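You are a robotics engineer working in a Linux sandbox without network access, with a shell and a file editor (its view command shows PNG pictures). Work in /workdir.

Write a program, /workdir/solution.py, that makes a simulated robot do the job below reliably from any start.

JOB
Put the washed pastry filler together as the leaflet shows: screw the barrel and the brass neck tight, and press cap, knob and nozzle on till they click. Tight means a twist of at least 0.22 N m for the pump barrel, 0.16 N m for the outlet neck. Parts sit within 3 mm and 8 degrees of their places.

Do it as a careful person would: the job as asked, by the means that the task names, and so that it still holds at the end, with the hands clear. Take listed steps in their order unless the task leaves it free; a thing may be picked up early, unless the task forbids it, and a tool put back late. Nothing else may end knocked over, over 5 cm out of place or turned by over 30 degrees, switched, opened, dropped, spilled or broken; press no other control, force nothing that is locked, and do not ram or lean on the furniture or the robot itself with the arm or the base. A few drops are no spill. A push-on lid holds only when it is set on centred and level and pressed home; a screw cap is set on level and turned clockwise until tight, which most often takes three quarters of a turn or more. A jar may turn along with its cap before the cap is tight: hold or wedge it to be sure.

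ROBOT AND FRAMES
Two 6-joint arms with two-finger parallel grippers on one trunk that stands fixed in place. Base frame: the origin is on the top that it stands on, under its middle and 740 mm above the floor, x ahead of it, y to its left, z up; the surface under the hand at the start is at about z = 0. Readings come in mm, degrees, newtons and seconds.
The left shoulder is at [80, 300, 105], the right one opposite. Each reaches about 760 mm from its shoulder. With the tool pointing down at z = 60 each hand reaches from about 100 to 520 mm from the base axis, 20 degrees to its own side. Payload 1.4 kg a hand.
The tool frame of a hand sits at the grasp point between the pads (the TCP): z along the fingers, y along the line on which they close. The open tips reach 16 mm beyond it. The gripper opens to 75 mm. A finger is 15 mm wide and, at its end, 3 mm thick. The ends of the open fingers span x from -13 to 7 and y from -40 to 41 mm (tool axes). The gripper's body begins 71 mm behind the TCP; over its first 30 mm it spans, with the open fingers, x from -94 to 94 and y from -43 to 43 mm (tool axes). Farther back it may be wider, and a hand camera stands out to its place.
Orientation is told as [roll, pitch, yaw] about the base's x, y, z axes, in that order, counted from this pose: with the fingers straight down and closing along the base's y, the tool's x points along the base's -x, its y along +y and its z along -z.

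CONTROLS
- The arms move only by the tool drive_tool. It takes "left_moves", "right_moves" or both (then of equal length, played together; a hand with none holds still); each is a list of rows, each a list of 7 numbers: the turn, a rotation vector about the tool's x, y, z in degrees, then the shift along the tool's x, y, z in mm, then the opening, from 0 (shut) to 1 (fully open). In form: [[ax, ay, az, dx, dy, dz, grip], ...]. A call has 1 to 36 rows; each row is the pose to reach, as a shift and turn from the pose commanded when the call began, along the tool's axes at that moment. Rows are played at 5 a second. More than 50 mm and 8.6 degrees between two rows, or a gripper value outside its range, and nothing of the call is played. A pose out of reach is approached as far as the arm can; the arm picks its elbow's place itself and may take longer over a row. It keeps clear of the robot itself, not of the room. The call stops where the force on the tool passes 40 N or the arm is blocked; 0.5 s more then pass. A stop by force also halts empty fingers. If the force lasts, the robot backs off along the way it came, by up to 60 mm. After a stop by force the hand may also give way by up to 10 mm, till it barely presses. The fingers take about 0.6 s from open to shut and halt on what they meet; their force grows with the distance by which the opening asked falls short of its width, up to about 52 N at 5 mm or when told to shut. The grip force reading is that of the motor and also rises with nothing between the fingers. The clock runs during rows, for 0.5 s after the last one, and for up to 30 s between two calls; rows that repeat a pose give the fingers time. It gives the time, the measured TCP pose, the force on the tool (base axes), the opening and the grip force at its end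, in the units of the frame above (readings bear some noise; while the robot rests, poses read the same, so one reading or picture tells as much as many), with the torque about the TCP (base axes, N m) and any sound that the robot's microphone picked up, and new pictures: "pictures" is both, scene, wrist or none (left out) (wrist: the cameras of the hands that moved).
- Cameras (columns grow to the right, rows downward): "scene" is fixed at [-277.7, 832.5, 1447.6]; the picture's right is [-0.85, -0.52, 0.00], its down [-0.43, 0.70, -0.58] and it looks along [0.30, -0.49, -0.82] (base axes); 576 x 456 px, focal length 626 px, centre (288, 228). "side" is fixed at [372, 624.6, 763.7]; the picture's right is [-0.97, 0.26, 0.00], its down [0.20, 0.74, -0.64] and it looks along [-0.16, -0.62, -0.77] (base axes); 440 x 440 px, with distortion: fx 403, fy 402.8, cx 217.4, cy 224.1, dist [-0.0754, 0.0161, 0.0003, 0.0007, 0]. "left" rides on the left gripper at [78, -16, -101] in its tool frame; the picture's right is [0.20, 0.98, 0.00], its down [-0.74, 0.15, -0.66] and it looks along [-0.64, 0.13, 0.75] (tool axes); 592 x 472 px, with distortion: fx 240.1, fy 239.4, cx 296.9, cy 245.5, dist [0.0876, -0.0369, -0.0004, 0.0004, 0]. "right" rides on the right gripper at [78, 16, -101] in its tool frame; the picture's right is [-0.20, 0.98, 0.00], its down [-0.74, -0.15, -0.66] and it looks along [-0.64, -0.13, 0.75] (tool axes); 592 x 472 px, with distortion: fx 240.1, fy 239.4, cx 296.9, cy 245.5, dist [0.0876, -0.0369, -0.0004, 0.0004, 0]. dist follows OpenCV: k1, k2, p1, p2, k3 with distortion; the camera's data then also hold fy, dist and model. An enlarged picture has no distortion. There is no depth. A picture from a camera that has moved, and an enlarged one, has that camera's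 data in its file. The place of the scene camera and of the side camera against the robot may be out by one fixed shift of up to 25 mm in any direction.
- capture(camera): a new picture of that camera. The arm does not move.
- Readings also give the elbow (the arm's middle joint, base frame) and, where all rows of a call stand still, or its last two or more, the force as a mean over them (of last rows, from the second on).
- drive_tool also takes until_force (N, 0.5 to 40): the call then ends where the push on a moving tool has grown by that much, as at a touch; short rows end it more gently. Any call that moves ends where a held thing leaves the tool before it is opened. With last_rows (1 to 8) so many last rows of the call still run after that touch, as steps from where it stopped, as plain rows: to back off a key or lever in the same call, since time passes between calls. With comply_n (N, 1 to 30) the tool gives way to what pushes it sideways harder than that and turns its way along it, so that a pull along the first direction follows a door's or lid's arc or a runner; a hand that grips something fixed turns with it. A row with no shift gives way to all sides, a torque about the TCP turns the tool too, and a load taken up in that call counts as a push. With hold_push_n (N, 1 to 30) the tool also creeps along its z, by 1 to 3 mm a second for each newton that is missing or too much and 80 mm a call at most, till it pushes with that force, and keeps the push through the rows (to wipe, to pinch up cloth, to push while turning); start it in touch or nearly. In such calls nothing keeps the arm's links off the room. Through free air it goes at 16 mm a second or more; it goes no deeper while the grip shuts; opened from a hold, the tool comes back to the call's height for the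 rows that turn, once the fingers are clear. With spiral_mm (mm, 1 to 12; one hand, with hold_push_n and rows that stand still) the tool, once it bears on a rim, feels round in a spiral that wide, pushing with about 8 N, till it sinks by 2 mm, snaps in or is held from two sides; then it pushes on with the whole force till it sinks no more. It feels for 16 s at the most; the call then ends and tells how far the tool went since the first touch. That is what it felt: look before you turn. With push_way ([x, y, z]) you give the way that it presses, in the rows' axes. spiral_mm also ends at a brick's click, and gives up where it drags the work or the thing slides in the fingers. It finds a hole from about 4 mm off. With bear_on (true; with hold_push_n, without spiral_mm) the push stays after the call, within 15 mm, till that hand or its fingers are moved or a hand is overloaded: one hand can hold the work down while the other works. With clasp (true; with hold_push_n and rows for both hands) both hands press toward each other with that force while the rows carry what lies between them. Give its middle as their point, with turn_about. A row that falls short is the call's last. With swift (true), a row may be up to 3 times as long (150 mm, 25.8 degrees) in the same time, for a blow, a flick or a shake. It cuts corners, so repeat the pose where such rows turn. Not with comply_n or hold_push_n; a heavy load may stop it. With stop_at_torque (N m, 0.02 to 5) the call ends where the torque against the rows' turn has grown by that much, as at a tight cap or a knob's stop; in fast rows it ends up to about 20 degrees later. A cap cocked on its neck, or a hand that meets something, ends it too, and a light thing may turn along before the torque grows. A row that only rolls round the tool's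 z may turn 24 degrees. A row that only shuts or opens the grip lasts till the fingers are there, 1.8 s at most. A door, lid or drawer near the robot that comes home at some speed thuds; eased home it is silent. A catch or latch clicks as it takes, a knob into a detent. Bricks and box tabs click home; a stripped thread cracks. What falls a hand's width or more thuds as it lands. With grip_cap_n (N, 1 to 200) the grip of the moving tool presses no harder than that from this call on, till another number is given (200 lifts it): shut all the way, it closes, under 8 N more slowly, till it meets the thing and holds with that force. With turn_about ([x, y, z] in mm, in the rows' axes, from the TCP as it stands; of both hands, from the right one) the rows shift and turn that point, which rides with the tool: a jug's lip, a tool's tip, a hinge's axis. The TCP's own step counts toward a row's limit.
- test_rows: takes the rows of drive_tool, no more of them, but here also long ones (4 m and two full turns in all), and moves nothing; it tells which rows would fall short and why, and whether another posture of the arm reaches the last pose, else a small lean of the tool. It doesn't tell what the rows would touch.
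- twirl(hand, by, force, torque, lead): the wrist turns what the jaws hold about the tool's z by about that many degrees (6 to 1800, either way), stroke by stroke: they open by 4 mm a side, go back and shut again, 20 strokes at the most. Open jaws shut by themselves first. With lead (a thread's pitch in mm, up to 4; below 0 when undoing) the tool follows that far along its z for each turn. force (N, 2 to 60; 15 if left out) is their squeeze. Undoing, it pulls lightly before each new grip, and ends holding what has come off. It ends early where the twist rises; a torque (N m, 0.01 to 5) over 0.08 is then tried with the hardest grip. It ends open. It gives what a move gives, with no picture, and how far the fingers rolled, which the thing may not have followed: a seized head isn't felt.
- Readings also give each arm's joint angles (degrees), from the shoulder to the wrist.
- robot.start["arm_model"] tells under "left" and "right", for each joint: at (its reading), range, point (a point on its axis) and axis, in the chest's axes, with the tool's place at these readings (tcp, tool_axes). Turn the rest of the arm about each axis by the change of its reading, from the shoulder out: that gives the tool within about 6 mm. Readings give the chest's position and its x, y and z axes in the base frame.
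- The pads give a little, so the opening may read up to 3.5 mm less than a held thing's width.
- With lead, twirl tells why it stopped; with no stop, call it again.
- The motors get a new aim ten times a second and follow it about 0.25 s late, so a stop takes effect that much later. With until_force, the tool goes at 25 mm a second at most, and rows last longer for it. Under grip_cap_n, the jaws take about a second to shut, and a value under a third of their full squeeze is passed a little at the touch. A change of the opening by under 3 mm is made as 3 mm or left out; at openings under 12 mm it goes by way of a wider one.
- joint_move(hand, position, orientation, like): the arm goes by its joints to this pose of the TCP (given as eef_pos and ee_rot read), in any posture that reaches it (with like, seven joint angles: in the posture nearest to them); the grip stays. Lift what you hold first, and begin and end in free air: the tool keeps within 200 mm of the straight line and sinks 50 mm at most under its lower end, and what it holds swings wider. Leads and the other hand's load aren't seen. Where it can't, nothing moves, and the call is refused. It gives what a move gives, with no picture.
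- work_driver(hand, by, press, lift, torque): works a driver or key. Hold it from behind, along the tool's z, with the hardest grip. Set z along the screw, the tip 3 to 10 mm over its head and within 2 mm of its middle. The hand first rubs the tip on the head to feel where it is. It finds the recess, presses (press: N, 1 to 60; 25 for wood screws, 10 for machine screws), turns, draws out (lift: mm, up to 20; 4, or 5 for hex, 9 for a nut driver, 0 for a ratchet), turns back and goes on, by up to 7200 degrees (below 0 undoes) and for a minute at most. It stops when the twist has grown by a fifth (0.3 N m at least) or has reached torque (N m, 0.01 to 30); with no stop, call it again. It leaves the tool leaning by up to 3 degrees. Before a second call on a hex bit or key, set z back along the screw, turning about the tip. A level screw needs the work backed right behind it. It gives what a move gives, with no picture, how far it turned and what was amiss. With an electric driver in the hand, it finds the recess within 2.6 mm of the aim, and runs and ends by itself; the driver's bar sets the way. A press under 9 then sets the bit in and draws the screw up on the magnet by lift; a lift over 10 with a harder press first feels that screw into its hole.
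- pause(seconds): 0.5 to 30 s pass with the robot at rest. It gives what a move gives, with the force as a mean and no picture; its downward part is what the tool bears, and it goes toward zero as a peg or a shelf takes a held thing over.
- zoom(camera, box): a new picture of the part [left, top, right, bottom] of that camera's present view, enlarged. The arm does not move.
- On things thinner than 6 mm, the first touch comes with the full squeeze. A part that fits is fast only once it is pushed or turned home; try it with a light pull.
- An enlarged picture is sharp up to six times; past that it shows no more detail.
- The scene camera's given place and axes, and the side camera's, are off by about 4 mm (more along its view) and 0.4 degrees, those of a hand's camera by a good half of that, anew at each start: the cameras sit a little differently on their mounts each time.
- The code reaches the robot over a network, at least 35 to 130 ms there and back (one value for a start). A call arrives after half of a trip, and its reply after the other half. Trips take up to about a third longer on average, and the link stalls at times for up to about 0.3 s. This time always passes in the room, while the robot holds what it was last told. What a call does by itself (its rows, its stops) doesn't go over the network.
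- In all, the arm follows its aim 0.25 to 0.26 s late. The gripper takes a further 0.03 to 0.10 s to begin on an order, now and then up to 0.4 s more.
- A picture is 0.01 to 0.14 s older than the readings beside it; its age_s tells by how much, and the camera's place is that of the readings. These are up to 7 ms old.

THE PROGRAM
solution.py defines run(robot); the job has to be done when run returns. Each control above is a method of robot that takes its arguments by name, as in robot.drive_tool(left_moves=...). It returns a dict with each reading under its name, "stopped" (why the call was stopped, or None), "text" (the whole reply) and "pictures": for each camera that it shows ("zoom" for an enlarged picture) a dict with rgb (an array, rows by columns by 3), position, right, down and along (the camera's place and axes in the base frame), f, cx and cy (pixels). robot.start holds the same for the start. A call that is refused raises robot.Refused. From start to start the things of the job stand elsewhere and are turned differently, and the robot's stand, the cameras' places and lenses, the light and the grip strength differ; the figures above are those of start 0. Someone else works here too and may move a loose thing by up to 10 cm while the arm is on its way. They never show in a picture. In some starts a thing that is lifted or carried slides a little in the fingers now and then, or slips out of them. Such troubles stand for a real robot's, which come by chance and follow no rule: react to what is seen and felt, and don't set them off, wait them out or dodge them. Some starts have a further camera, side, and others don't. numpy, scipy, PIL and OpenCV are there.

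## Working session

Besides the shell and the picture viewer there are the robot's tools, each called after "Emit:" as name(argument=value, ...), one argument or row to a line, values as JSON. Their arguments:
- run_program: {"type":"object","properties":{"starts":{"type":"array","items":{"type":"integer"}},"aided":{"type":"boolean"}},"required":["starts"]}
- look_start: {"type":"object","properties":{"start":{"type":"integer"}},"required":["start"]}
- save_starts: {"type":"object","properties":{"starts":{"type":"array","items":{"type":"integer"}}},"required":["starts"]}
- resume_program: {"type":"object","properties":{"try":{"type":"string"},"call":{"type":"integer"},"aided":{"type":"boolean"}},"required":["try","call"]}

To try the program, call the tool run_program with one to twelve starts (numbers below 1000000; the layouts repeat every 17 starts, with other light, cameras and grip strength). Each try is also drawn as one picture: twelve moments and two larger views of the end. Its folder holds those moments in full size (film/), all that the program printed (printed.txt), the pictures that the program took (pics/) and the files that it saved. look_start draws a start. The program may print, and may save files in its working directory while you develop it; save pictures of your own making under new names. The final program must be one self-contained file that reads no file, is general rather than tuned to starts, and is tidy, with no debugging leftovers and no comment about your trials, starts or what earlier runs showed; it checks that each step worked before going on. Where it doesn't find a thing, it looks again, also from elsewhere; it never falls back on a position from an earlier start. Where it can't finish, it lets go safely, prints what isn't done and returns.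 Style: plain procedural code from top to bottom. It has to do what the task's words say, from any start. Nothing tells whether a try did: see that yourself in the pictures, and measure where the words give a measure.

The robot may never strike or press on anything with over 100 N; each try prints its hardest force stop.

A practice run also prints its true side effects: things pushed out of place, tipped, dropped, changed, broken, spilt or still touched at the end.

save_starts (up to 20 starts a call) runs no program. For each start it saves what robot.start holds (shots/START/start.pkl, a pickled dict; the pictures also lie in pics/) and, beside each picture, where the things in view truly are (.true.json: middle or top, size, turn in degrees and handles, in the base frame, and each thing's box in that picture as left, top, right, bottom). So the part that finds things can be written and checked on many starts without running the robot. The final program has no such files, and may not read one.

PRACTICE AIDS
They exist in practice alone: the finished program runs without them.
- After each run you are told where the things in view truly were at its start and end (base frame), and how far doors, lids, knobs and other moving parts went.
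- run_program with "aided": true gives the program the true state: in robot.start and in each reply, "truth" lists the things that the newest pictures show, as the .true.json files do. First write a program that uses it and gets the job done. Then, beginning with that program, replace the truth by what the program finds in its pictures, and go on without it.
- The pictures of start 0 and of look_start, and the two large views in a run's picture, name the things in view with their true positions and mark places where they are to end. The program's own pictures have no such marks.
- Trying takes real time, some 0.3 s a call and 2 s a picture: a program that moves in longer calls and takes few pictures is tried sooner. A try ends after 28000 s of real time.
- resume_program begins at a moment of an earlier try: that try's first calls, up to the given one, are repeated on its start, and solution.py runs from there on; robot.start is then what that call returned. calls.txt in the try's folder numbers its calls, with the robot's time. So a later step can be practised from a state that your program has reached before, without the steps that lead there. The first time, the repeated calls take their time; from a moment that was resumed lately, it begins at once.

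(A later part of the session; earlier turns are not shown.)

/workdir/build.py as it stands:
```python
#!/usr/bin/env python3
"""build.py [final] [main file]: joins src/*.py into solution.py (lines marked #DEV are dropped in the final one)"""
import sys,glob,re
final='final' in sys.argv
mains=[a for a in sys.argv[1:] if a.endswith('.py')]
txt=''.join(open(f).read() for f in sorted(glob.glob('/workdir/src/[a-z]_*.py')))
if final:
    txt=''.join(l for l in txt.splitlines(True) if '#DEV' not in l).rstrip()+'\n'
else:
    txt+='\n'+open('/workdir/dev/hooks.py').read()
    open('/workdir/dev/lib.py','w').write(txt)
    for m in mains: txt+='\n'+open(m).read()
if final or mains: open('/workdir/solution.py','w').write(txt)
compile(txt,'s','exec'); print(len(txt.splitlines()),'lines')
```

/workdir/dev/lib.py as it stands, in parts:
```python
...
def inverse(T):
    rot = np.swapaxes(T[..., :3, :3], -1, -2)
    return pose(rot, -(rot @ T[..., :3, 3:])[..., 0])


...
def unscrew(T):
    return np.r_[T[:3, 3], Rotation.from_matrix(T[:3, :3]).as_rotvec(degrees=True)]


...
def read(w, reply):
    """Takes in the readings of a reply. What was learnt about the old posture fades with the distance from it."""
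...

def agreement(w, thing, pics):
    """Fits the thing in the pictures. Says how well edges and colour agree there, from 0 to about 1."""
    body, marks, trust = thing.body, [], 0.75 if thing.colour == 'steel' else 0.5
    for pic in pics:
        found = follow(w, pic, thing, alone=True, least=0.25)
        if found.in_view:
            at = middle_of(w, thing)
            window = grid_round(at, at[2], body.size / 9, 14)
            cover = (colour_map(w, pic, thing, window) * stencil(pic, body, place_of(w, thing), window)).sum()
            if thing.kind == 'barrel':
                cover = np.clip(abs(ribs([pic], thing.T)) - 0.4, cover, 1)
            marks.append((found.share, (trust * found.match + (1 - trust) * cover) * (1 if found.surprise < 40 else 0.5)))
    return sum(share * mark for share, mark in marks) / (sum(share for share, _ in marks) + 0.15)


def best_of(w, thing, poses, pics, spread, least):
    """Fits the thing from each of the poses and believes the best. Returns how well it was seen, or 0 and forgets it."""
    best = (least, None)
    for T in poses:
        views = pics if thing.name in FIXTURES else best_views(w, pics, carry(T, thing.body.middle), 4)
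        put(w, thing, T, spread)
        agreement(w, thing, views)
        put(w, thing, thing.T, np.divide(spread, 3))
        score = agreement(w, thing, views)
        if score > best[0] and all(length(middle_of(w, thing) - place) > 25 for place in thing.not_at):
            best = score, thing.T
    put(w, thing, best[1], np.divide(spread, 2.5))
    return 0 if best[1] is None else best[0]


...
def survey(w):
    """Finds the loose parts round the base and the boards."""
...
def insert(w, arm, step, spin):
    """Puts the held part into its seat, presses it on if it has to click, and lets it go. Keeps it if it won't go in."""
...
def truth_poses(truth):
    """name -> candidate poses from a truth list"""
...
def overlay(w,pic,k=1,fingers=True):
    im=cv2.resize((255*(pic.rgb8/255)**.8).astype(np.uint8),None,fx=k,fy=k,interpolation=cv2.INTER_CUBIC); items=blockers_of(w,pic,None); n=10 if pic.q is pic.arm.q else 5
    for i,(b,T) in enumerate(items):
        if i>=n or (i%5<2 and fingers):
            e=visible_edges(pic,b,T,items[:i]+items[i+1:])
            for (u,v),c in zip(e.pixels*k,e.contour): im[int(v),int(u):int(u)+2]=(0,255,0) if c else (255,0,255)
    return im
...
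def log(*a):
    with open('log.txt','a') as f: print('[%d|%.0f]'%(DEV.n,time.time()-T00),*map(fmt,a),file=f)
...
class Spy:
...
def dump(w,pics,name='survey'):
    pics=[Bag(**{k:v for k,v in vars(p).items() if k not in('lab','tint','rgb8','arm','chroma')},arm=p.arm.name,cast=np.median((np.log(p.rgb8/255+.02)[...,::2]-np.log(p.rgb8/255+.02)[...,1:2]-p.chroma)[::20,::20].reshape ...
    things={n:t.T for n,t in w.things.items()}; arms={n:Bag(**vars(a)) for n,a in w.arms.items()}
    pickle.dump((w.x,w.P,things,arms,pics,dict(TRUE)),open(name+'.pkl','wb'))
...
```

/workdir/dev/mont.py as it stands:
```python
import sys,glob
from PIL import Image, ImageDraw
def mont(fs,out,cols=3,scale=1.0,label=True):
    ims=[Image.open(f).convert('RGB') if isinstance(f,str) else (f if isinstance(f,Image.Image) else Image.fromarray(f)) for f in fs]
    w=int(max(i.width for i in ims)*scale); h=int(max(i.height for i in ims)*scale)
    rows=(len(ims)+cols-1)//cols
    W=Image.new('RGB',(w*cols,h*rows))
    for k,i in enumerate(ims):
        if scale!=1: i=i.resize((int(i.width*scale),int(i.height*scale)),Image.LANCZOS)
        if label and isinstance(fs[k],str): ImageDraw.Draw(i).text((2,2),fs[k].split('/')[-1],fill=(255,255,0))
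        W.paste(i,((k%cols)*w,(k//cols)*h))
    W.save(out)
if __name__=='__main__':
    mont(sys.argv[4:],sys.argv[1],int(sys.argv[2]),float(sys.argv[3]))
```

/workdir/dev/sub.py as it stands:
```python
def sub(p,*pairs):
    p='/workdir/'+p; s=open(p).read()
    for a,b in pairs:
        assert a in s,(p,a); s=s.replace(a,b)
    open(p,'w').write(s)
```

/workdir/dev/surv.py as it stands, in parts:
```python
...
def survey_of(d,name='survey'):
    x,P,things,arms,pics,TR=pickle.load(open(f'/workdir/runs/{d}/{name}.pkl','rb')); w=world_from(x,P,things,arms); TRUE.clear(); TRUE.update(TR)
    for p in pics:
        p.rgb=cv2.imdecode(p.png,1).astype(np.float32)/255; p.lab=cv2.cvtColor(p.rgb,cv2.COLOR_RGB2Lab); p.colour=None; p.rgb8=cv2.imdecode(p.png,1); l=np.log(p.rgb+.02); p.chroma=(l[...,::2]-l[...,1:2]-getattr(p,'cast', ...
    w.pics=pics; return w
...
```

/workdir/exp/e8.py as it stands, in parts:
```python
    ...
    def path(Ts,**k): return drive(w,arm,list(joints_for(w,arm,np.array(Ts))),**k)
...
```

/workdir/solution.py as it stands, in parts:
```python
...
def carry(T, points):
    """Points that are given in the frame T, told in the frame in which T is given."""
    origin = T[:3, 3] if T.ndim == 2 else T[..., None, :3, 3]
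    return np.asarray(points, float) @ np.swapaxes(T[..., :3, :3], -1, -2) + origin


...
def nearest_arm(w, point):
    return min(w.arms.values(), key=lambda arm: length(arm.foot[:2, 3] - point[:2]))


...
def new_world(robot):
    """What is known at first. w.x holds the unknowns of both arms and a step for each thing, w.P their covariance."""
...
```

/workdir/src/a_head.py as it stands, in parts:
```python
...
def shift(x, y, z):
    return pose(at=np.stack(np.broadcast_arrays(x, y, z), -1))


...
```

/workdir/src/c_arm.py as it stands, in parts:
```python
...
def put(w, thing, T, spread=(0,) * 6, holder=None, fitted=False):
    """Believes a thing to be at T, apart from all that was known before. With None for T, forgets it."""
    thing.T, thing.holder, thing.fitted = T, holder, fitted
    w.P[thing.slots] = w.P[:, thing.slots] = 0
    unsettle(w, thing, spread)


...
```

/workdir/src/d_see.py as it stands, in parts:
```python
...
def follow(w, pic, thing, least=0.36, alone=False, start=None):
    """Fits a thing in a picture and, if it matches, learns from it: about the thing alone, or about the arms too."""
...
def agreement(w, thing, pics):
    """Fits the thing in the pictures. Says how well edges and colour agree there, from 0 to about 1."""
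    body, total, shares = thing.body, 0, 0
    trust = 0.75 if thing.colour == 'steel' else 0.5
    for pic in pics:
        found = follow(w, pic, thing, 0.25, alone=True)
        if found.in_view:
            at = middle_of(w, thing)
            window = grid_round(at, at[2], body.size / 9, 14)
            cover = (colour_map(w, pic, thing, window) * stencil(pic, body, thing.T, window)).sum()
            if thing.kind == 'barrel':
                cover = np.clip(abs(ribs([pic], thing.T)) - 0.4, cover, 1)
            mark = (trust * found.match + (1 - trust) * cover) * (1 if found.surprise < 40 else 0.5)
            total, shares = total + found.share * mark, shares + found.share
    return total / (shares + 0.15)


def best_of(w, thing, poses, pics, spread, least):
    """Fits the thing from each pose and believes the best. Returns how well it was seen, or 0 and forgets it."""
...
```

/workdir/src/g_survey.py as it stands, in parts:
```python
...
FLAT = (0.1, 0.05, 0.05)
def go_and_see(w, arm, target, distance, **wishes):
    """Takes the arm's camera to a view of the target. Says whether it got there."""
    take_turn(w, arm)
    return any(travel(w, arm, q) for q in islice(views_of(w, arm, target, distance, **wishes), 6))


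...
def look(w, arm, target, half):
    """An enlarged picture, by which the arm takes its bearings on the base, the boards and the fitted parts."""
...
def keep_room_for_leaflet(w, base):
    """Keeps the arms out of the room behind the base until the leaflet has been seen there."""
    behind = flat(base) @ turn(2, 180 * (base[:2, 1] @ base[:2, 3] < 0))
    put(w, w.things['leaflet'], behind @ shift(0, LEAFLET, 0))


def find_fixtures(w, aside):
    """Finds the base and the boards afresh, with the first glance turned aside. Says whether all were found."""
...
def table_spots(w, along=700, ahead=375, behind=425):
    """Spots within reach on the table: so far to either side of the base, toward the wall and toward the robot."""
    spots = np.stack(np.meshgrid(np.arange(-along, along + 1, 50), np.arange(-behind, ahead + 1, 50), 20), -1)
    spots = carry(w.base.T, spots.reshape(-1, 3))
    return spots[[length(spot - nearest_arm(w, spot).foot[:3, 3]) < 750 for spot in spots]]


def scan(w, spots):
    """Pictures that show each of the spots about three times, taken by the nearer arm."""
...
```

```bash
cd /workdir; export OMP_NUM_THREADS=1 OPENBLAS_NUM_THREADS=1; python3 build.py; cat > /tmp/lf.py <<'E'
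import sys,glob,pickle; sys.path.insert(0,'/workdir/dev')
from lib import *
for f in sorted(glob.glob('/workdir/runs/03[1568]*/survey.pkl')):
    x,P,things,arms,pics,TR=pickle.load(open(f,'rb'))
    if 'leaflet' not in TR: print(f,'no leaflet'); continue
    B=truth_poses([TR['base']])['base'][0]; L=truth_poses([TR['leaflet']])['leaflet'][0]
    cp=sorted(glob.glob(f.replace('survey.pkl','cp/*.pkl')))
    th=pickle.load(open(cp[0],'rb'))[2] if cp else None
    if th is None: continue
    Bb=th['base']['T']; Lb=th['leaflet']['T']
    rel=unscrew(inverse(B)@L); est=unscrew(inverse(Bb)@Lb)
    print(f.split('/')[3], 'true',rel[[0,1,5]].round(1),'est',est[[0,1,5]].round(1), TR['leaflet'].get('size'))
E
python3 /tmp/lf.py
```

```text
2396 lines
031_start66 true [-17. 260.   2.] est [-17.1 260.8   1.9] [420.0, 193.0, 265.0]
031_start67 true [  1. 257.  -1.] est [  2.3 256.2  -1.6] [420.0, 193.0, 265.0]
031_start68 true [  0. 255.   0.] est [ -0.4 255.4   0.2] [420.0, 193.0, 265.0]
031_start69 true [-15. 257.   1.] est [-14.8 255.8   0.9] [420.0, 193.0, 265.0]
031_start70 true [-11. 265.   0.] est [-11.2 263.1   0.6] [420.0, 193.0, 265.0]
031_start72 true [ -7. 256.   2.] est [ -7.9 254.6   2.1] [420.0, 193.0, 265.0]
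031_start74 true [ -1. 266.   0.] est [ -0.9 265.2   0.3] [420.0, 193.0, 265.0]
031_start78 true [-13. 256.   1.] est [-14.  255.7   1.6] [420.0, 193.0, 265.0]
031_start79 true [  4. 255.   0.] est [ 11.5 256.2   0.3] [420.0, 193.0, 265.0]
031_start80 true [-21. 256.   2.] est [-20.6 255.2   2.4] [420.0, 193.0, 265.0]
031_start81 true [-17.  264.5  -1. ] est [-14.6 264.5  -1.1] [420.0, 193.0, 265.0]
031_start82 true [ 30.4 262.3   0. ] est [ 31.3 260.6   0.3] [420.0, 193.0, 265.0]
035_start83 true [-17. 260.   2.] est [-17.1 260.2   2.1] [420.0, 193.0, 265.0]
035_start84 true [  1. 257.  -1.] est [  0.4 255.9  -1.6] [420.0, 193.0, 265.0]
035_start86 true [-15. 257.   1.] est [-13.8 255.9   1. ] [420.0, 193.0, 265.0]
035_start87 true [-11. 265.   0.] est [-11.2 263.2   0.6] [420.0, 193.0, 265.0]
035_start88 true [ -8. 256.   1.] est [ -7.8 256.5   1.2] [420.0, 193.0, 265.0]
035_start89 true [ -7. 256.   2.] est [ -8.6 255.1   2.3] [420.0, 193.0, 265.0]
035_start90 true [  8. 255.   0.] est [  7.1 254.6   0.3] [420.0, 193.0, 265.0]
035_start92 true [  9. 264.   0.] est [ 17.6 263.    0. ] [420.0, 193.0, 265.0]
036_start83 true [-17. 260.   2.] est [-17.5 258.9   2. ] [420.0, 193.0, 265.0]
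036_start84 true [  1. 257.  -1.] est [  2.  256.4  -1.5] [420.0, 193.0, 265.0]
036_start87 true [-11. 265.   0.] est [-11.5 263.6   0.5] [420.0, 193.0, 265.0]
036_start93 true [  0. 255.   0.] est [ -0.3 254.9   0.2] [420.0, 193.0, 265.0]
036_start94 true [-44. 258.   1.] est [-44.7 257.1   1.1] [420.0, 193.0, 265.0]
036_start95 true [-13. 256.   1.] est [-12.7 255.5   1.6] [420.0, 193.0, 265.0]
036_start96 true [  4. 255.   0.] est [  4.3 255.    0.4] [420.0, 193.0, 265.0]
036_start97 true [-21. 256.   2.] est [-20.1 255.9   2.4] [420.0, 193.0, 265.0]
036_start98 true [-17.  264.5  -1. ] est [-15.1 264.2  -1. ] [420.0, 193.0, 265.0]
036_start99 true [ 30.4 262.3   0. ] est [ 30.9 261.    0.3] [420.0, 193.0, 265.0]
038_start100 true [-17. 260.   2.] est [-16.8 259.    2. ] [420.0, 193.0, 265.0]
038_start101 true [  1. 257.  -1.] est [  2.3 257.3  -1.6] [420.0, 193.0, 265.0]
038_start102 true [  0. 255.   0.] est [ -0.3 254.9   0.2] [420.0, 193.0, 265.0]
038_start103 true [-15. 257.   1.] est [-14. 256.   1.] [420.0, 193.0, 265.0]
038_start104 true [-11. 265.   0.] est [-11.1 263.7   0.7] [420.0, 193.0, 265.0]
038_start105 true [ -8. 256.   1.] est [ -8.2 256.    1.1] [420.0, 193.0, 265.0]
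038_start106 true [ -7. 256.   2.] est [ -9.2 254.9   2.3] [420.0, 193.0, 265.0]
038_start107 true [  8. 255.   0.] est [  7.8 254.3   0.3] [420.0, 193.0, 265.0]
038_start108 true [ -1. 266.   0.] est [ -0.4 265.5   0.3] [420.0, 193.0, 265.0]
038_start109 true [  9. 264.   0.] est [ 19.4 263.6   0.1] [420.0, 193.0, 265.0]
038_start110 true [  0. 255.   0.] est [  0.1 254.4   0.1] [420.0, 193.0, 265.0]
038_start111 true [-44. 258.   1.] est [  0.9 249.    0.2] [420.0, 193.0, 265.0]
```

```bash
cd /workdir; export OMP_NUM_THREADS=1 OPENBLAS_NUM_THREADS=1; cat > /tmp/lf2.py <<'E'
import sys,glob,pickle; sys.path.insert(0,'/workdir/dev')
from surv import *
for d in sys.argv[1:]:
    w=survey_of(d); pics=w.pics; L=w.things['leaflet']; T0=L.T.copy(); print(d,len(pics))
    Lt=truth_poses([TRUE['leaflet']])['leaflet'][0]; B=truth_poses([TRUE['base']])['base'][0]; print(' true',unscrew(inverse(B)@Lt)[[0,1,5]])
    for x in (0,-22,22,-45,45,-90,90):
        s=best_of(w,L,[T0@shift(x,0,0)],pics,[18,12,*FLAT,2],0.0)
        print('  ',x,'%.2f'%s,unscrew(inverse(w.base.T)@L.T)[[0,1,5]], [('%.2f/%.2f'%(f.match,f.share)) for f in (follow(w,p,L,2,True) for p in pics) if f.share>0.1])
    ims=[]
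    put(w,L,w.base.T@inverse(B)@Lt)
    for i,p in enumerate(pics): cv2.imwrite('/tmp/lf_%02d.jpg'%i,overlay(w,p)[...,::-1])
E
rm -f /tmp/lf_*.jpg; python3 /tmp/lf2.py 036_start94 038_start109 038_start111;  python3 dev/mont.py /tmp/m.png 4 0.65 /tmp/lf_*.jpg
```

```text
036_start94 15
 true [-44. 258.   1.]
   0 0.24 [  4.23 259.42   1.13] ['0.96/0.40', '0.67/0.64', '0.13/0.42', '0.80/0.38', '0.18/0.46', '0.94/0.24', '0.45/0.71', '0.23/0.97', '0.65/0.83']
   -22 0.25 [-22.7  257.95   1.08] ['0.90/0.52', '0.92/0.50', '0.07/0.33', '0.73/0.39', '0.20/0.41', '0.96/0.23', '0.90/0.65', '0.83/0.68', '0.70/1.00']
   22 0.23 [ 44.29 259.97   1.11] ['0.98/0.38', '0.87/0.70', '0.07/0.51', '0.89/0.27', '0.15/0.53', '0.94/0.23', '0.47/0.69', '0.18/1.00', '0.69/0.77']
   -45 0.42 [-44.71 257.14   1.11] ['0.47/0.23', '0.76/0.61', '0.93/0.57', '0.18/0.29', '0.83/0.33', '0.76/0.12', '0.93/0.31', '0.95/0.23', '0.92/0.66', '0.83/0.68', '0.69/1.00']
   45 0.23 [ 44.55 259.98   1.11] ['0.98/0.38', '0.87/0.70', '0.10/0.50', '0.89/0.27', '0.15/0.53', '0.94/0.23', '0.47/0.69', '0.18/1.00', '0.68/0.77']
   -90 0.25 [-78.61 258.06   1.17] ['0.04/0.28', '0.63/0.73', '0.75/0.66', '0.13/0.26', '0.85/0.32', '0.18/0.33', '0.94/0.23', '0.51/0.59', '0.40/0.44', '0.42/1.00']
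   90 0.22 [125.12 261.48   1.13] ['0.87/0.47', '0.86/0.47', '0.12/0.69', '0.96/0.23', '0.42/0.73', '0.18/1.00', '0.61/0.48']
038_start109 13
 true [  9. 264.   0.]
   0 0.33 [ 19.16 263.65   0.14] ['0.83/0.40', '0.94/0.74', '0.98/0.23', '0.93/0.53', '0.86/0.38', '0.97/0.48', '0.98/0.25', '0.98/0.18']
   -22 0.29 [-21.01 263.18   0.13] ['0.70/0.50', '0.64/0.77', '0.15/0.24', '0.98/0.23', '0.95/0.53', '0.82/0.45', '0.98/0.25', '0.98/0.18']
   22 0.31 [ 26.5  263.6    0.13] ['0.86/0.39', '0.94/0.74', '0.98/0.23', '0.94/0.50', '0.86/0.38', '0.97/0.49', '0.98/0.24', '0.97/0.18']
   -45 0.25 [-48.14 263.12   0.13] ['0.63/0.58', '0.71/0.69', '0.07/0.39', '0.98/0.23', '0.95/0.52', '0.35/0.39', '0.42/0.56', '0.39/0.34']
   45 0.33 [ 19.37 263.64   0.14] ['0.82/0.40', '0.94/0.74', '0.98/0.23', '0.93/0.53', '0.86/0.38', '0.97/0.48', '0.98/0.25', '0.98/0.18']
   -90 0.31 [-81.53 263.34   0.14] ['0.01/0.12', '0.75/0.46', '0.82/0.60', '0.05/0.58', '0.98/0.23', '0.92/0.56', '0.63/0.30']
   90 0.28 [ 99.22 263.52   0.14] ['0.89/0.20', '0.86/0.60', '0.98/0.22', '0.90/0.58', '0.13/0.38', '0.29/0.67', '0.98/0.24', '0.00/0.24', '0.98/0.17']
038_start111 16
 true [-44. 258.   1.]
   0 0.23 [ 45.27 259.6    1.12] ['0.98/0.39', '0.89/0.68', '0.13/0.53', '0.91/0.33', '0.81/0.80', '0.16/0.54', '0.52/1.00', '0.47/0.67', '0.13/1.00']
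   -22 0.25 [-22.76 258.73   1.08] ['0.95/0.48', '0.90/0.45', '0.09/0.39', '0.68/0.48', '0.89/0.58', '0.80/0.32', '0.85/1.00', '0.91/0.65', '0.80/0.33', '0.53/0.97']
   22 0.23 [ 45.22 259.6    1.12] ['0.98/0.39', '0.91/0.67', '0.15/0.53', '0.91/0.33', '0.81/0.80', '0.16/0.54', '0.52/1.00', '0.46/0.68', '0.13/1.00']
   -45 0.28 [-31.87 258.61   1.08] ['0.85/0.51', '0.96/0.47', '0.14/0.31', '0.84/0.36', '0.96/0.56', '0.90/0.33', '0.86/1.00', '0.90/0.65', '0.89/0.36', '0.53/0.97']
   45 0.23 [ 45.27 259.61   1.12] ['0.98/0.39', '0.91/0.67', '0.14/0.53', '0.91/0.33', '0.81/0.80', '0.16/0.54', '0.52/1.00', '0.47/0.67', '0.13/1.00']
   -90 0.27 [-79.24 257.68   1.09] ['0.07/0.26', '0.66/0.69', '0.75/0.60', '0.14/0.27', '0.83/0.37', '0.98/0.50', '0.57/1.00', '0.48/0.58', '0.47/0.49', '0.17/0.70']
   90 0.21 [125.42 261.2    1.12] ['0.83/0.88', '0.89/0.45', '0.64/0.69', '0.11/0.70', '0.47/1.00', '0.42/0.73', '0.11/1.00']
```

View /tmp/m.png

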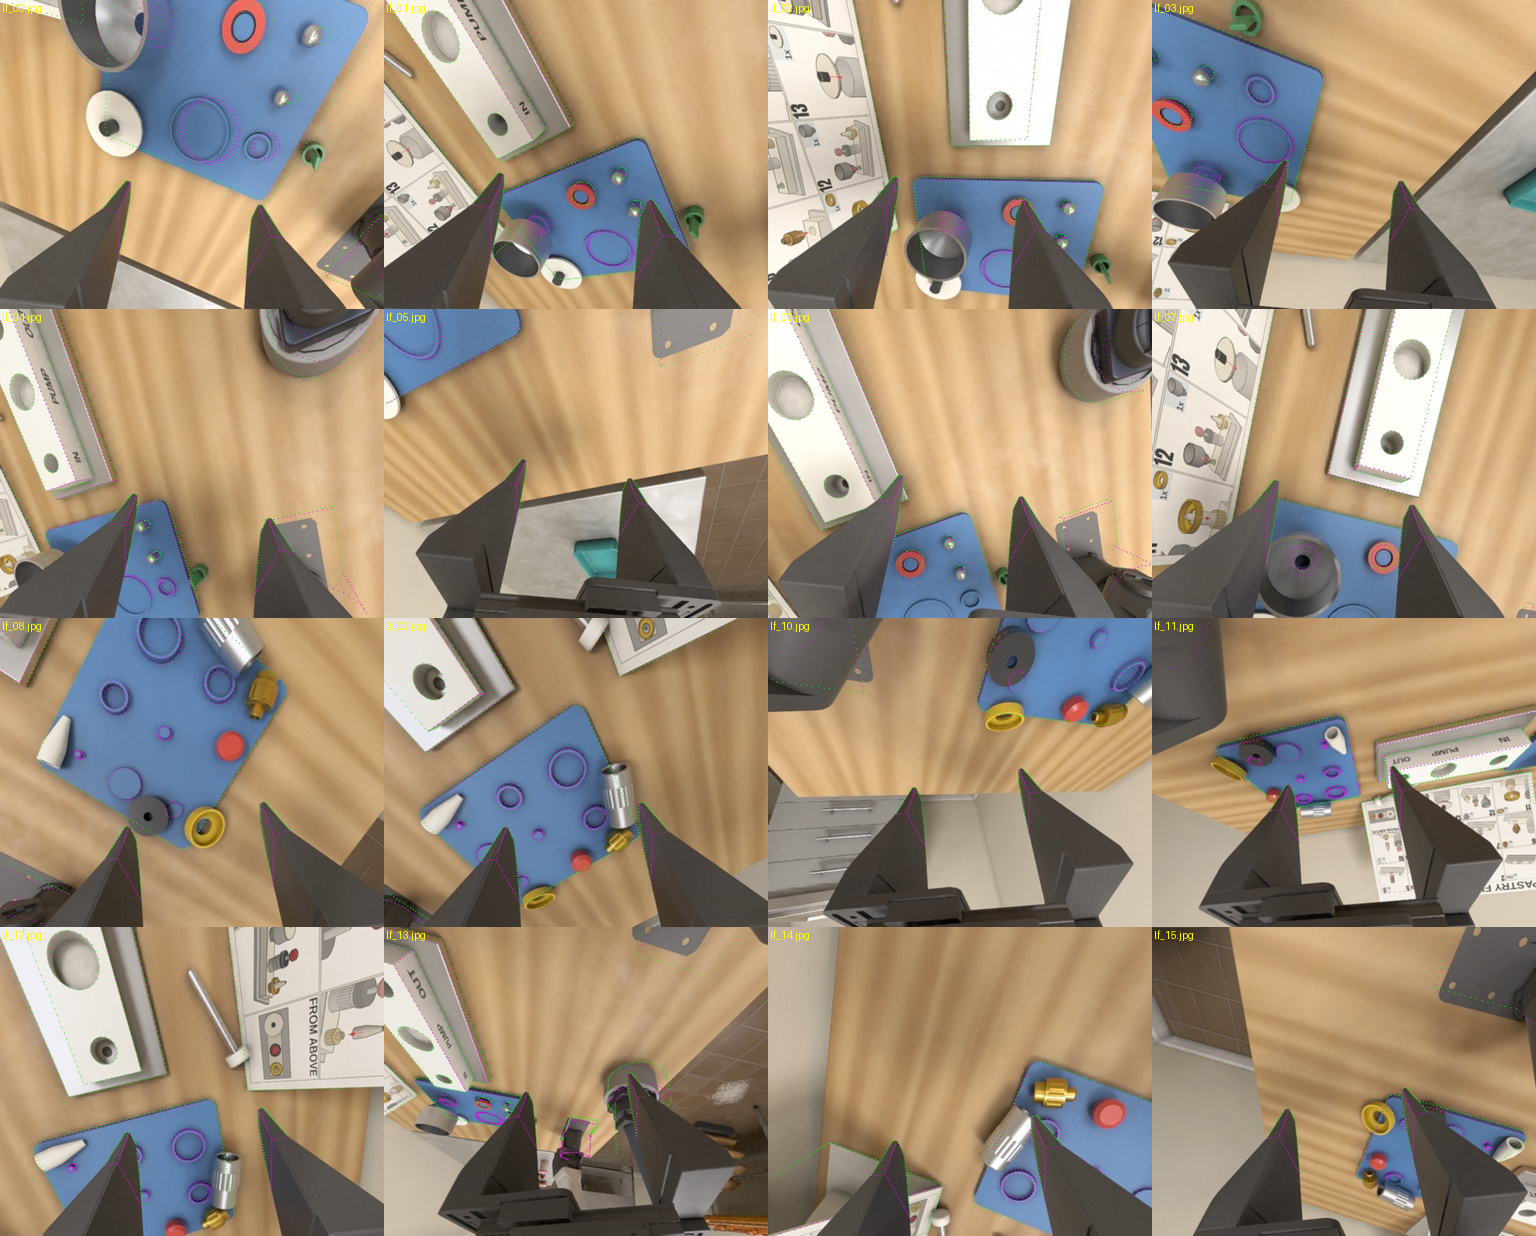

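```bash
cd /workdir; export OMP_NUM_THREADS=1 OPENBLAS_NUM_THREADS=1; cat > /tmp/lf3.py <<'E'
import sys,glob,pickle; sys.path.insert(0,'/workdir/dev')
from surv import *
import lib
src=open('/workdir/dev/lib.py').read(); a=src.index('def agreement('); b=src.index('def best_of(')
exec(src[a:b].replace("trust = 0.75 if thing.colour == 'steel' else 0.5","trust = 1"),lib.__dict__)
for f in sorted(glob.glob('/workdir/runs/03[1568]*/survey.pkl'))[int(sys.argv[1])::2]:
    d=f.split('/')[3]
    w=survey_of(d); pics=w.pics; L=w.things['leaflet']; T0=L.T.copy()
    if 'leaflet' not in TRUE: continue
    Lt=truth_poses([TRUE['leaflet']])['leaflet'][0]; B=truth_poses([TRUE['base']])['base'][0]; tr=unscrew(inverse(B)@Lt)[[0,1,5]]
    out=[]
    for x in range(-75,76,25):
        s=lib.best_of(w,L,[T0@shift(x,0,0)],pics,[18,12,*FLAT,2],0.0)
        out.append((s,unscrew(inverse(w.base.T)@L.T)[0]-tr[0]))
    print(d,'%.0f'%tr[0],'best %.2f %.0f |'%max(out),' '.join('%.2f:%.0f'%o for o in out),flush=True)
E
python3 /tmp/lf3.py 0 > /tmp/a0 & python3 /tmp/lf3.py 1 > /tmp/a1; wait; cat /tmp/a0 /tmp/a1 | sort
```

```text
031_start66 -17 best 0.86 -0 | 0.57:-50 0.57:-44 0.86:-0 0.86:-0 0.76:0 0.57:88 0.57:88
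031_start67 1 best 0.87 1 | 0.50:-92 0.50:-92 0.87:1 0.87:1 0.87:1 0.87:1 0.65:93
031_start68 0 best 0.86 -0 | 0.57:-71 0.61:-45 0.86:-0 0.86:-0 0.86:-0 0.57:88 0.50:64
031_start69 -15 best 0.81 0 | 0.52:-44 0.81:0 0.81:0 0.81:0 0.55:19 0.38:73 0.35:88
031_start70 -11 best 0.80 -0 | 0.42:-56 0.80:-0 0.80:-0 0.80:-0 0.80:-0 0.46:60 0.36:99
031_start72 -7 best 0.75 -1 | 0.44:-61 0.46:-46 0.75:-1 0.75:-1 0.75:-1 0.47:66 0.48:82
031_start74 -1 best 0.87 0 | 0.45:-99 0.47:-51 0.87:0 0.87:0 0.86:0 0.86:0 0.42:75
031_start78 -13 best 0.70 -1 | 0.70:-1 0.70:-1 0.70:-1 0.70:-1 0.70:-1 0.43:64 0.38:90
031_start79 4 best 0.73 8 | 0.59:-91 0.32:-54 0.47:3 0.73:8 0.73:8 0.52:21 0.62:91
031_start80 -21 best 0.82 0 | 0.51:-45 0.55:-9 0.82:0 0.82:0 0.53:9 0.47:88 0.46:91
031_start81 -17 best 0.75 2 | 0.75:2 0.75:2 0.75:2 0.75:2 0.53:48 0.58:72 0.52:102
031_start82 30 best 0.76 1 | 0.43:-122 0.42:-88 0.76:1 0.76:1 0.76:1 0.76:1 0.76:1
035_start83 -17 best 0.79 -0 | 0.58:-44 0.58:-44 0.79:-0 0.79:-0 0.79:0 0.48:56 0.54:90
035_start84 1 best 0.59 -0 | 0.57:-58 0.59:-1 0.59:-1 0.59:-1 0.59:-0 0.46:49 0.41:75
035_start86 -15 best 0.80 1 | 0.20:-82 0.52:-8 0.80:1 0.80:1 0.57:19 0.32:90 0.35:91
035_start87 -11 best 0.90 -0 | 0.45:-58 0.90:-0 0.90:-0 0.90:-0 0.89:-0 0.89:-0 0.49:60
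035_start88 -8 best 0.74 0 | 0.63:-62 0.74:0 0.74:0 0.14:3 0.24:22 0.45:59 0.49:90
035_start89 -7 best 0.88 -2 | 0.50:-59 0.50:-49 0.88:-2 0.88:-2 0.88:-1 0.53:91 0.54:91
035_start90 8 best 0.87 -1 | 0.56:-92 0.66:-48 0.63:-31 0.87:-1 0.87:-1 0.68:8 0.51:90
035_start92 9 best 0.63 9 | 0.56:-83 0.49:-51 0.54:-27 0.63:9 0.59:17 0.54:41 0.50:90
036_start83 -17 best 0.80 -1 | 0.57:-43 0.58:-44 0.80:-1 0.79:-0 0.79:-0 0.47:85 0.49:91
036_start84 1 best 0.83 1 | 0.51:-90 0.51:-90 0.83:1 0.83:1 0.83:1 0.83:1 0.63:91
036_start87 -11 best 0.89 -0 | 0.45:-64 0.89:-0 0.89:-0 0.89:-0 0.89:-0 0.52:60 0.51:104
036_start93 0 best 0.90 -0 | 0.55:-71 0.62:-45 0.90:-0 0.90:-0 0.90:-0 0.43:56 0.54:90
036_start94 -44 best 0.78 -1 | 0.78:-1 0.78:-1 0.45:21 0.45:48 0.43:89 0.43:89 0.43:89
036_start95 -13 best 0.67 0 | 0.48:-91 0.67:0 0.23:1 0.67:0 0.67:0 0.48:65 0.40:90
036_start96 4 best 0.86 0 | 0.52:-91 0.54:-39 0.64:5 0.65:5 0.64:5 0.86:0 0.48:91
036_start97 -21 best 0.83 1 | 0.33:-82 0.69:-8 0.83:1 0.83:1 0.53:58 0.57:91 0.57:91
036_start98 -17 best 0.71 2 | 0.71:2 0.71:2 0.71:2 0.71:2 0.71:2 0.54:71 0.52:100
036_start99 30 best 0.88 1 | 0.48:-124 0.54:-88 0.56:-61 0.88:0 0.88:0 0.88:0 0.88:1
038_start100 -17 best 0.81 0 | 0.50:-48 0.53:-42 0.81:0 0.81:0 0.81:0 0.53:90 0.47:88
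038_start101 1 best 0.86 1 | 0.47:-69 0.47:-69 0.86:1 0.86:1 0.86:1 0.73:35 0.63:66
038_start102 0 best 0.81 -0 | 0.56:-64 0.56:-47 0.81:-0 0.81:-0 0.81:-0 0.52:89 0.42:65
038_start103 -15 best 0.87 1 | 0.26:-81 0.65:-8 0.87:1 0.87:1 0.48:51 0.43:67 0.45:88
038_start104 -11 best 0.84 -0 | 0.47:-53 0.83:-0 0.84:-0 0.84:-0 0.84:-0 0.51:60 0.44:89
038_start105 -8 best 0.80 -0 | 0.48:-64 0.80:-0 0.80:-0 0.80:-0 0.26:21 0.62:90 0.62:90
038_start106 -7 best 0.77 -2 | 0.58:-61 0.29:-47 0.77:-2 0.77:-2 0.35:13 0.47:89 0.47:89
038_start107 8 best 0.80 -0 | 0.52:-92 0.53:-60 0.66:-10 0.80:-0 0.64:9 0.43:90 0.43:90
038_start108 -1 best 0.89 1 | 0.51:-71 0.52:-50 0.89:0 0.89:0 0.19:-2 0.89:1 0.45:74
038_start109 9 best 0.63 10 | 0.55:-88 0.51:-65 0.55:-30 0.63:10 0.59:17 0.63:10 0.53:87
038_start110 0 best 0.88 0 | 0.56:-71 0.61:-45 0.88:0 0.87:0 0.87:0 0.47:91 0.44:91
038_start111 -44 best 0.54 11 | 0.54:-29 0.54:11 0.48:21 0.48:89 0.48:89 0.48:89 0.50:91
```

```bash
cd /workdir; export OMP_NUM_THREADS=1 OPENBLAS_NUM_THREADS=1; cp -r src src_bak10; cat dev/sub.py; sed -n 130,176p src/g_survey.py
```

```text
def sub(p,*pairs):
    p='/workdir/'+p; s=open(p).read()
    for a,b in pairs:
        assert a in s,(p,a); s=s.replace(a,b)
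    open(p,'w').write(s)


def table_spots(w, along=700, ahead=375, behind=425):
    """Spots within reach on the table: so far to either side of the base, toward the wall and toward the robot."""
    spots = np.stack(np.meshgrid(np.arange(-along, along + 1, 50), np.arange(-behind, ahead + 1, 50), 20), -1)
    spots = carry(w.base.T, spots.reshape(-1, 3))
    return spots[[length(spot - nearest_arm(w, spot).foot[:3, 3]) < 750 for spot in spots]]


def scan(w, spots):
    """Pictures that show each of the spots about three times, taken by the nearer arm."""
    spots = spots[room_round(w, spots[:, None] + 8 * UP, np.zeros(1))[:, 0] > 0]
    pics, need = [], np.full(len(spots), 3.0)
    near = np.exp(-(length(spots[:, None] - spots) / 130) ** 2)
    for arm in w.arms.values():
        mine = np.array([nearest_arm(w, spot) is arm for spot in spots])
        for _ in range(8):
            wish = near @ (need * mine) ** 2
            if wish.max(initial=0) < 2.5:
                break
            target = spots[wish.argmax()]
            if go_and_see(w, arm, target, 320, floor=150, avoid=ways_to(pics[-2:], target)):
                pic = look(w, arm, target, 190)
                need -= shows(pic, blockers_of(w, pic), spots) & (length(spots - pic.pose[:3, 3]) < 550)
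                pic.from_base = inverse(w.base.T) @ pic.pose
                pics.append(pic)
            need = np.maximum(need - 0.4 * near[wish.argmax()], 0)
    for pic in pics:
        pic.pose = w.base.T @ pic.from_base
    return pics


def survey(w):
    """Finds the leaflet, and the loose parts round the base and the boards."""
    pics = [pic for pic in scan(w, table_spots(w, 450, 200, 200)) if pic.marks]
    dump(w, pics)  #DEV
    leaflet = w.things['leaflet']
    poses = leaflet.T @ shift([0, -45, 45, -90, 90], 0, 0)
    if not best_of(w, leaflet, poses, pics, [18, 12, *FLAT, 2], 0.3):
        keep_room_for_leaflet(w, w.base.T)
    for thing in w.things.values():
        if thing.name not in FIXTURES:
            find(w, thing, pics, table_spots(w, 450, 200, 250), 50, 0.3)
            log(thing.name, true_error(w, thing))  #DEV


def close_looks(w, point, distance, half, slants, avoid=()):
```

```bash
cd /workdir; export OMP_NUM_THREADS=1 OPENBLAS_NUM_THREADS=1; cat > /tmp/e1.py <<'E'
import sys; sys.path.insert(0,'/workdir/dev')
from sub import sub
sub('src/g_survey.py',('''def survey(w):
    """Finds the leaflet, and the loose parts round the base and the boards."""
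    pics = [pic for pic in scan(w, table_spots(w, 450, 200, 200)) if pic.marks]
    dump(w, pics)  #DEV
    leaflet = w.things['leaflet']
    poses = leaflet.T @ shift([0, -45, 45, -90, 90], 0, 0)
    if not best_of(w, leaflet, poses, pics, [18, 12, *FLAT, 2], 0.3):
        keep_room_for_leaflet(w, w.base.T)
    for thing''','''def find_leaflet(w):
    """Finds the leaflet by its front corners. If it isn't seen, the room that is kept for it stays."""
    leaflet, pics = w.things['leaflet'], []
    for corner in carry(leaflet.T, [(-190, -100, 0), (190, -100, 0)]):
        arm = nearest_arm(w, corner)
        if go_and_see(w, arm, corner, 320, floor=150):
            pics.append(look(w, arm, corner, 190))
    dump(w, pics, 'leaflet')  #DEV
    if not best_of(w, leaflet, leaflet.T @ shift(np.arange(-75, 76, 25), 0, 0), pics, [18, 12, *FLAT, 2], 0.35):
        keep_room_for_leaflet(w, w.base.T)
    log('leaflet', unscrew(inverse(w.base.T) @ leaflet.T)[[0, 1, 5]], TRUE.get('leaflet'), TRUE.get('base'))  #DEV


def survey(w):
    """Finds the loose parts round the base and the boards."""
    pics = [pic for pic in scan(w, table_spots(w, 450, 200, 200)) if pic.marks]
    dump(w, pics)  #DEV
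    for thing'''))
sub('src/d_see.py',("trust = 0.75 if thing.colour == 'steel' else 0.5","trust = 1 if thing.name == 'leaflet' else 0.75 if thing.colour == 'steel' else 0.5"))
sub('src/j_fit.py',("                survey(w)\n","                find_leaflet(w)\n                survey(w)\n"))
E
python3 /tmp/e1.py; cat > exp/leaf.py <<'E'
def run(robot):
    robot=Spy(robot); w=new_world(robot)
    find_fixtures(w,0); find_leaflet(w)
    Lt=truth_poses([TRUE['leaflet']])['leaflet'][0]; B=truth_poses([TRUE['base']])['base'][0]
    print('true',unscrew(inverse(B)@Lt)[[0,1,5]],'est',unscrew(inverse(w.base.T)@w.things['leaflet'].T)[[0,1,5]],DEV.n)
E
python3 build.py exp/leaf.py; grep -n "^def run" solution.py
```

```text
2412 lines
2298:def run(robot):
2408:def run(robot):
```

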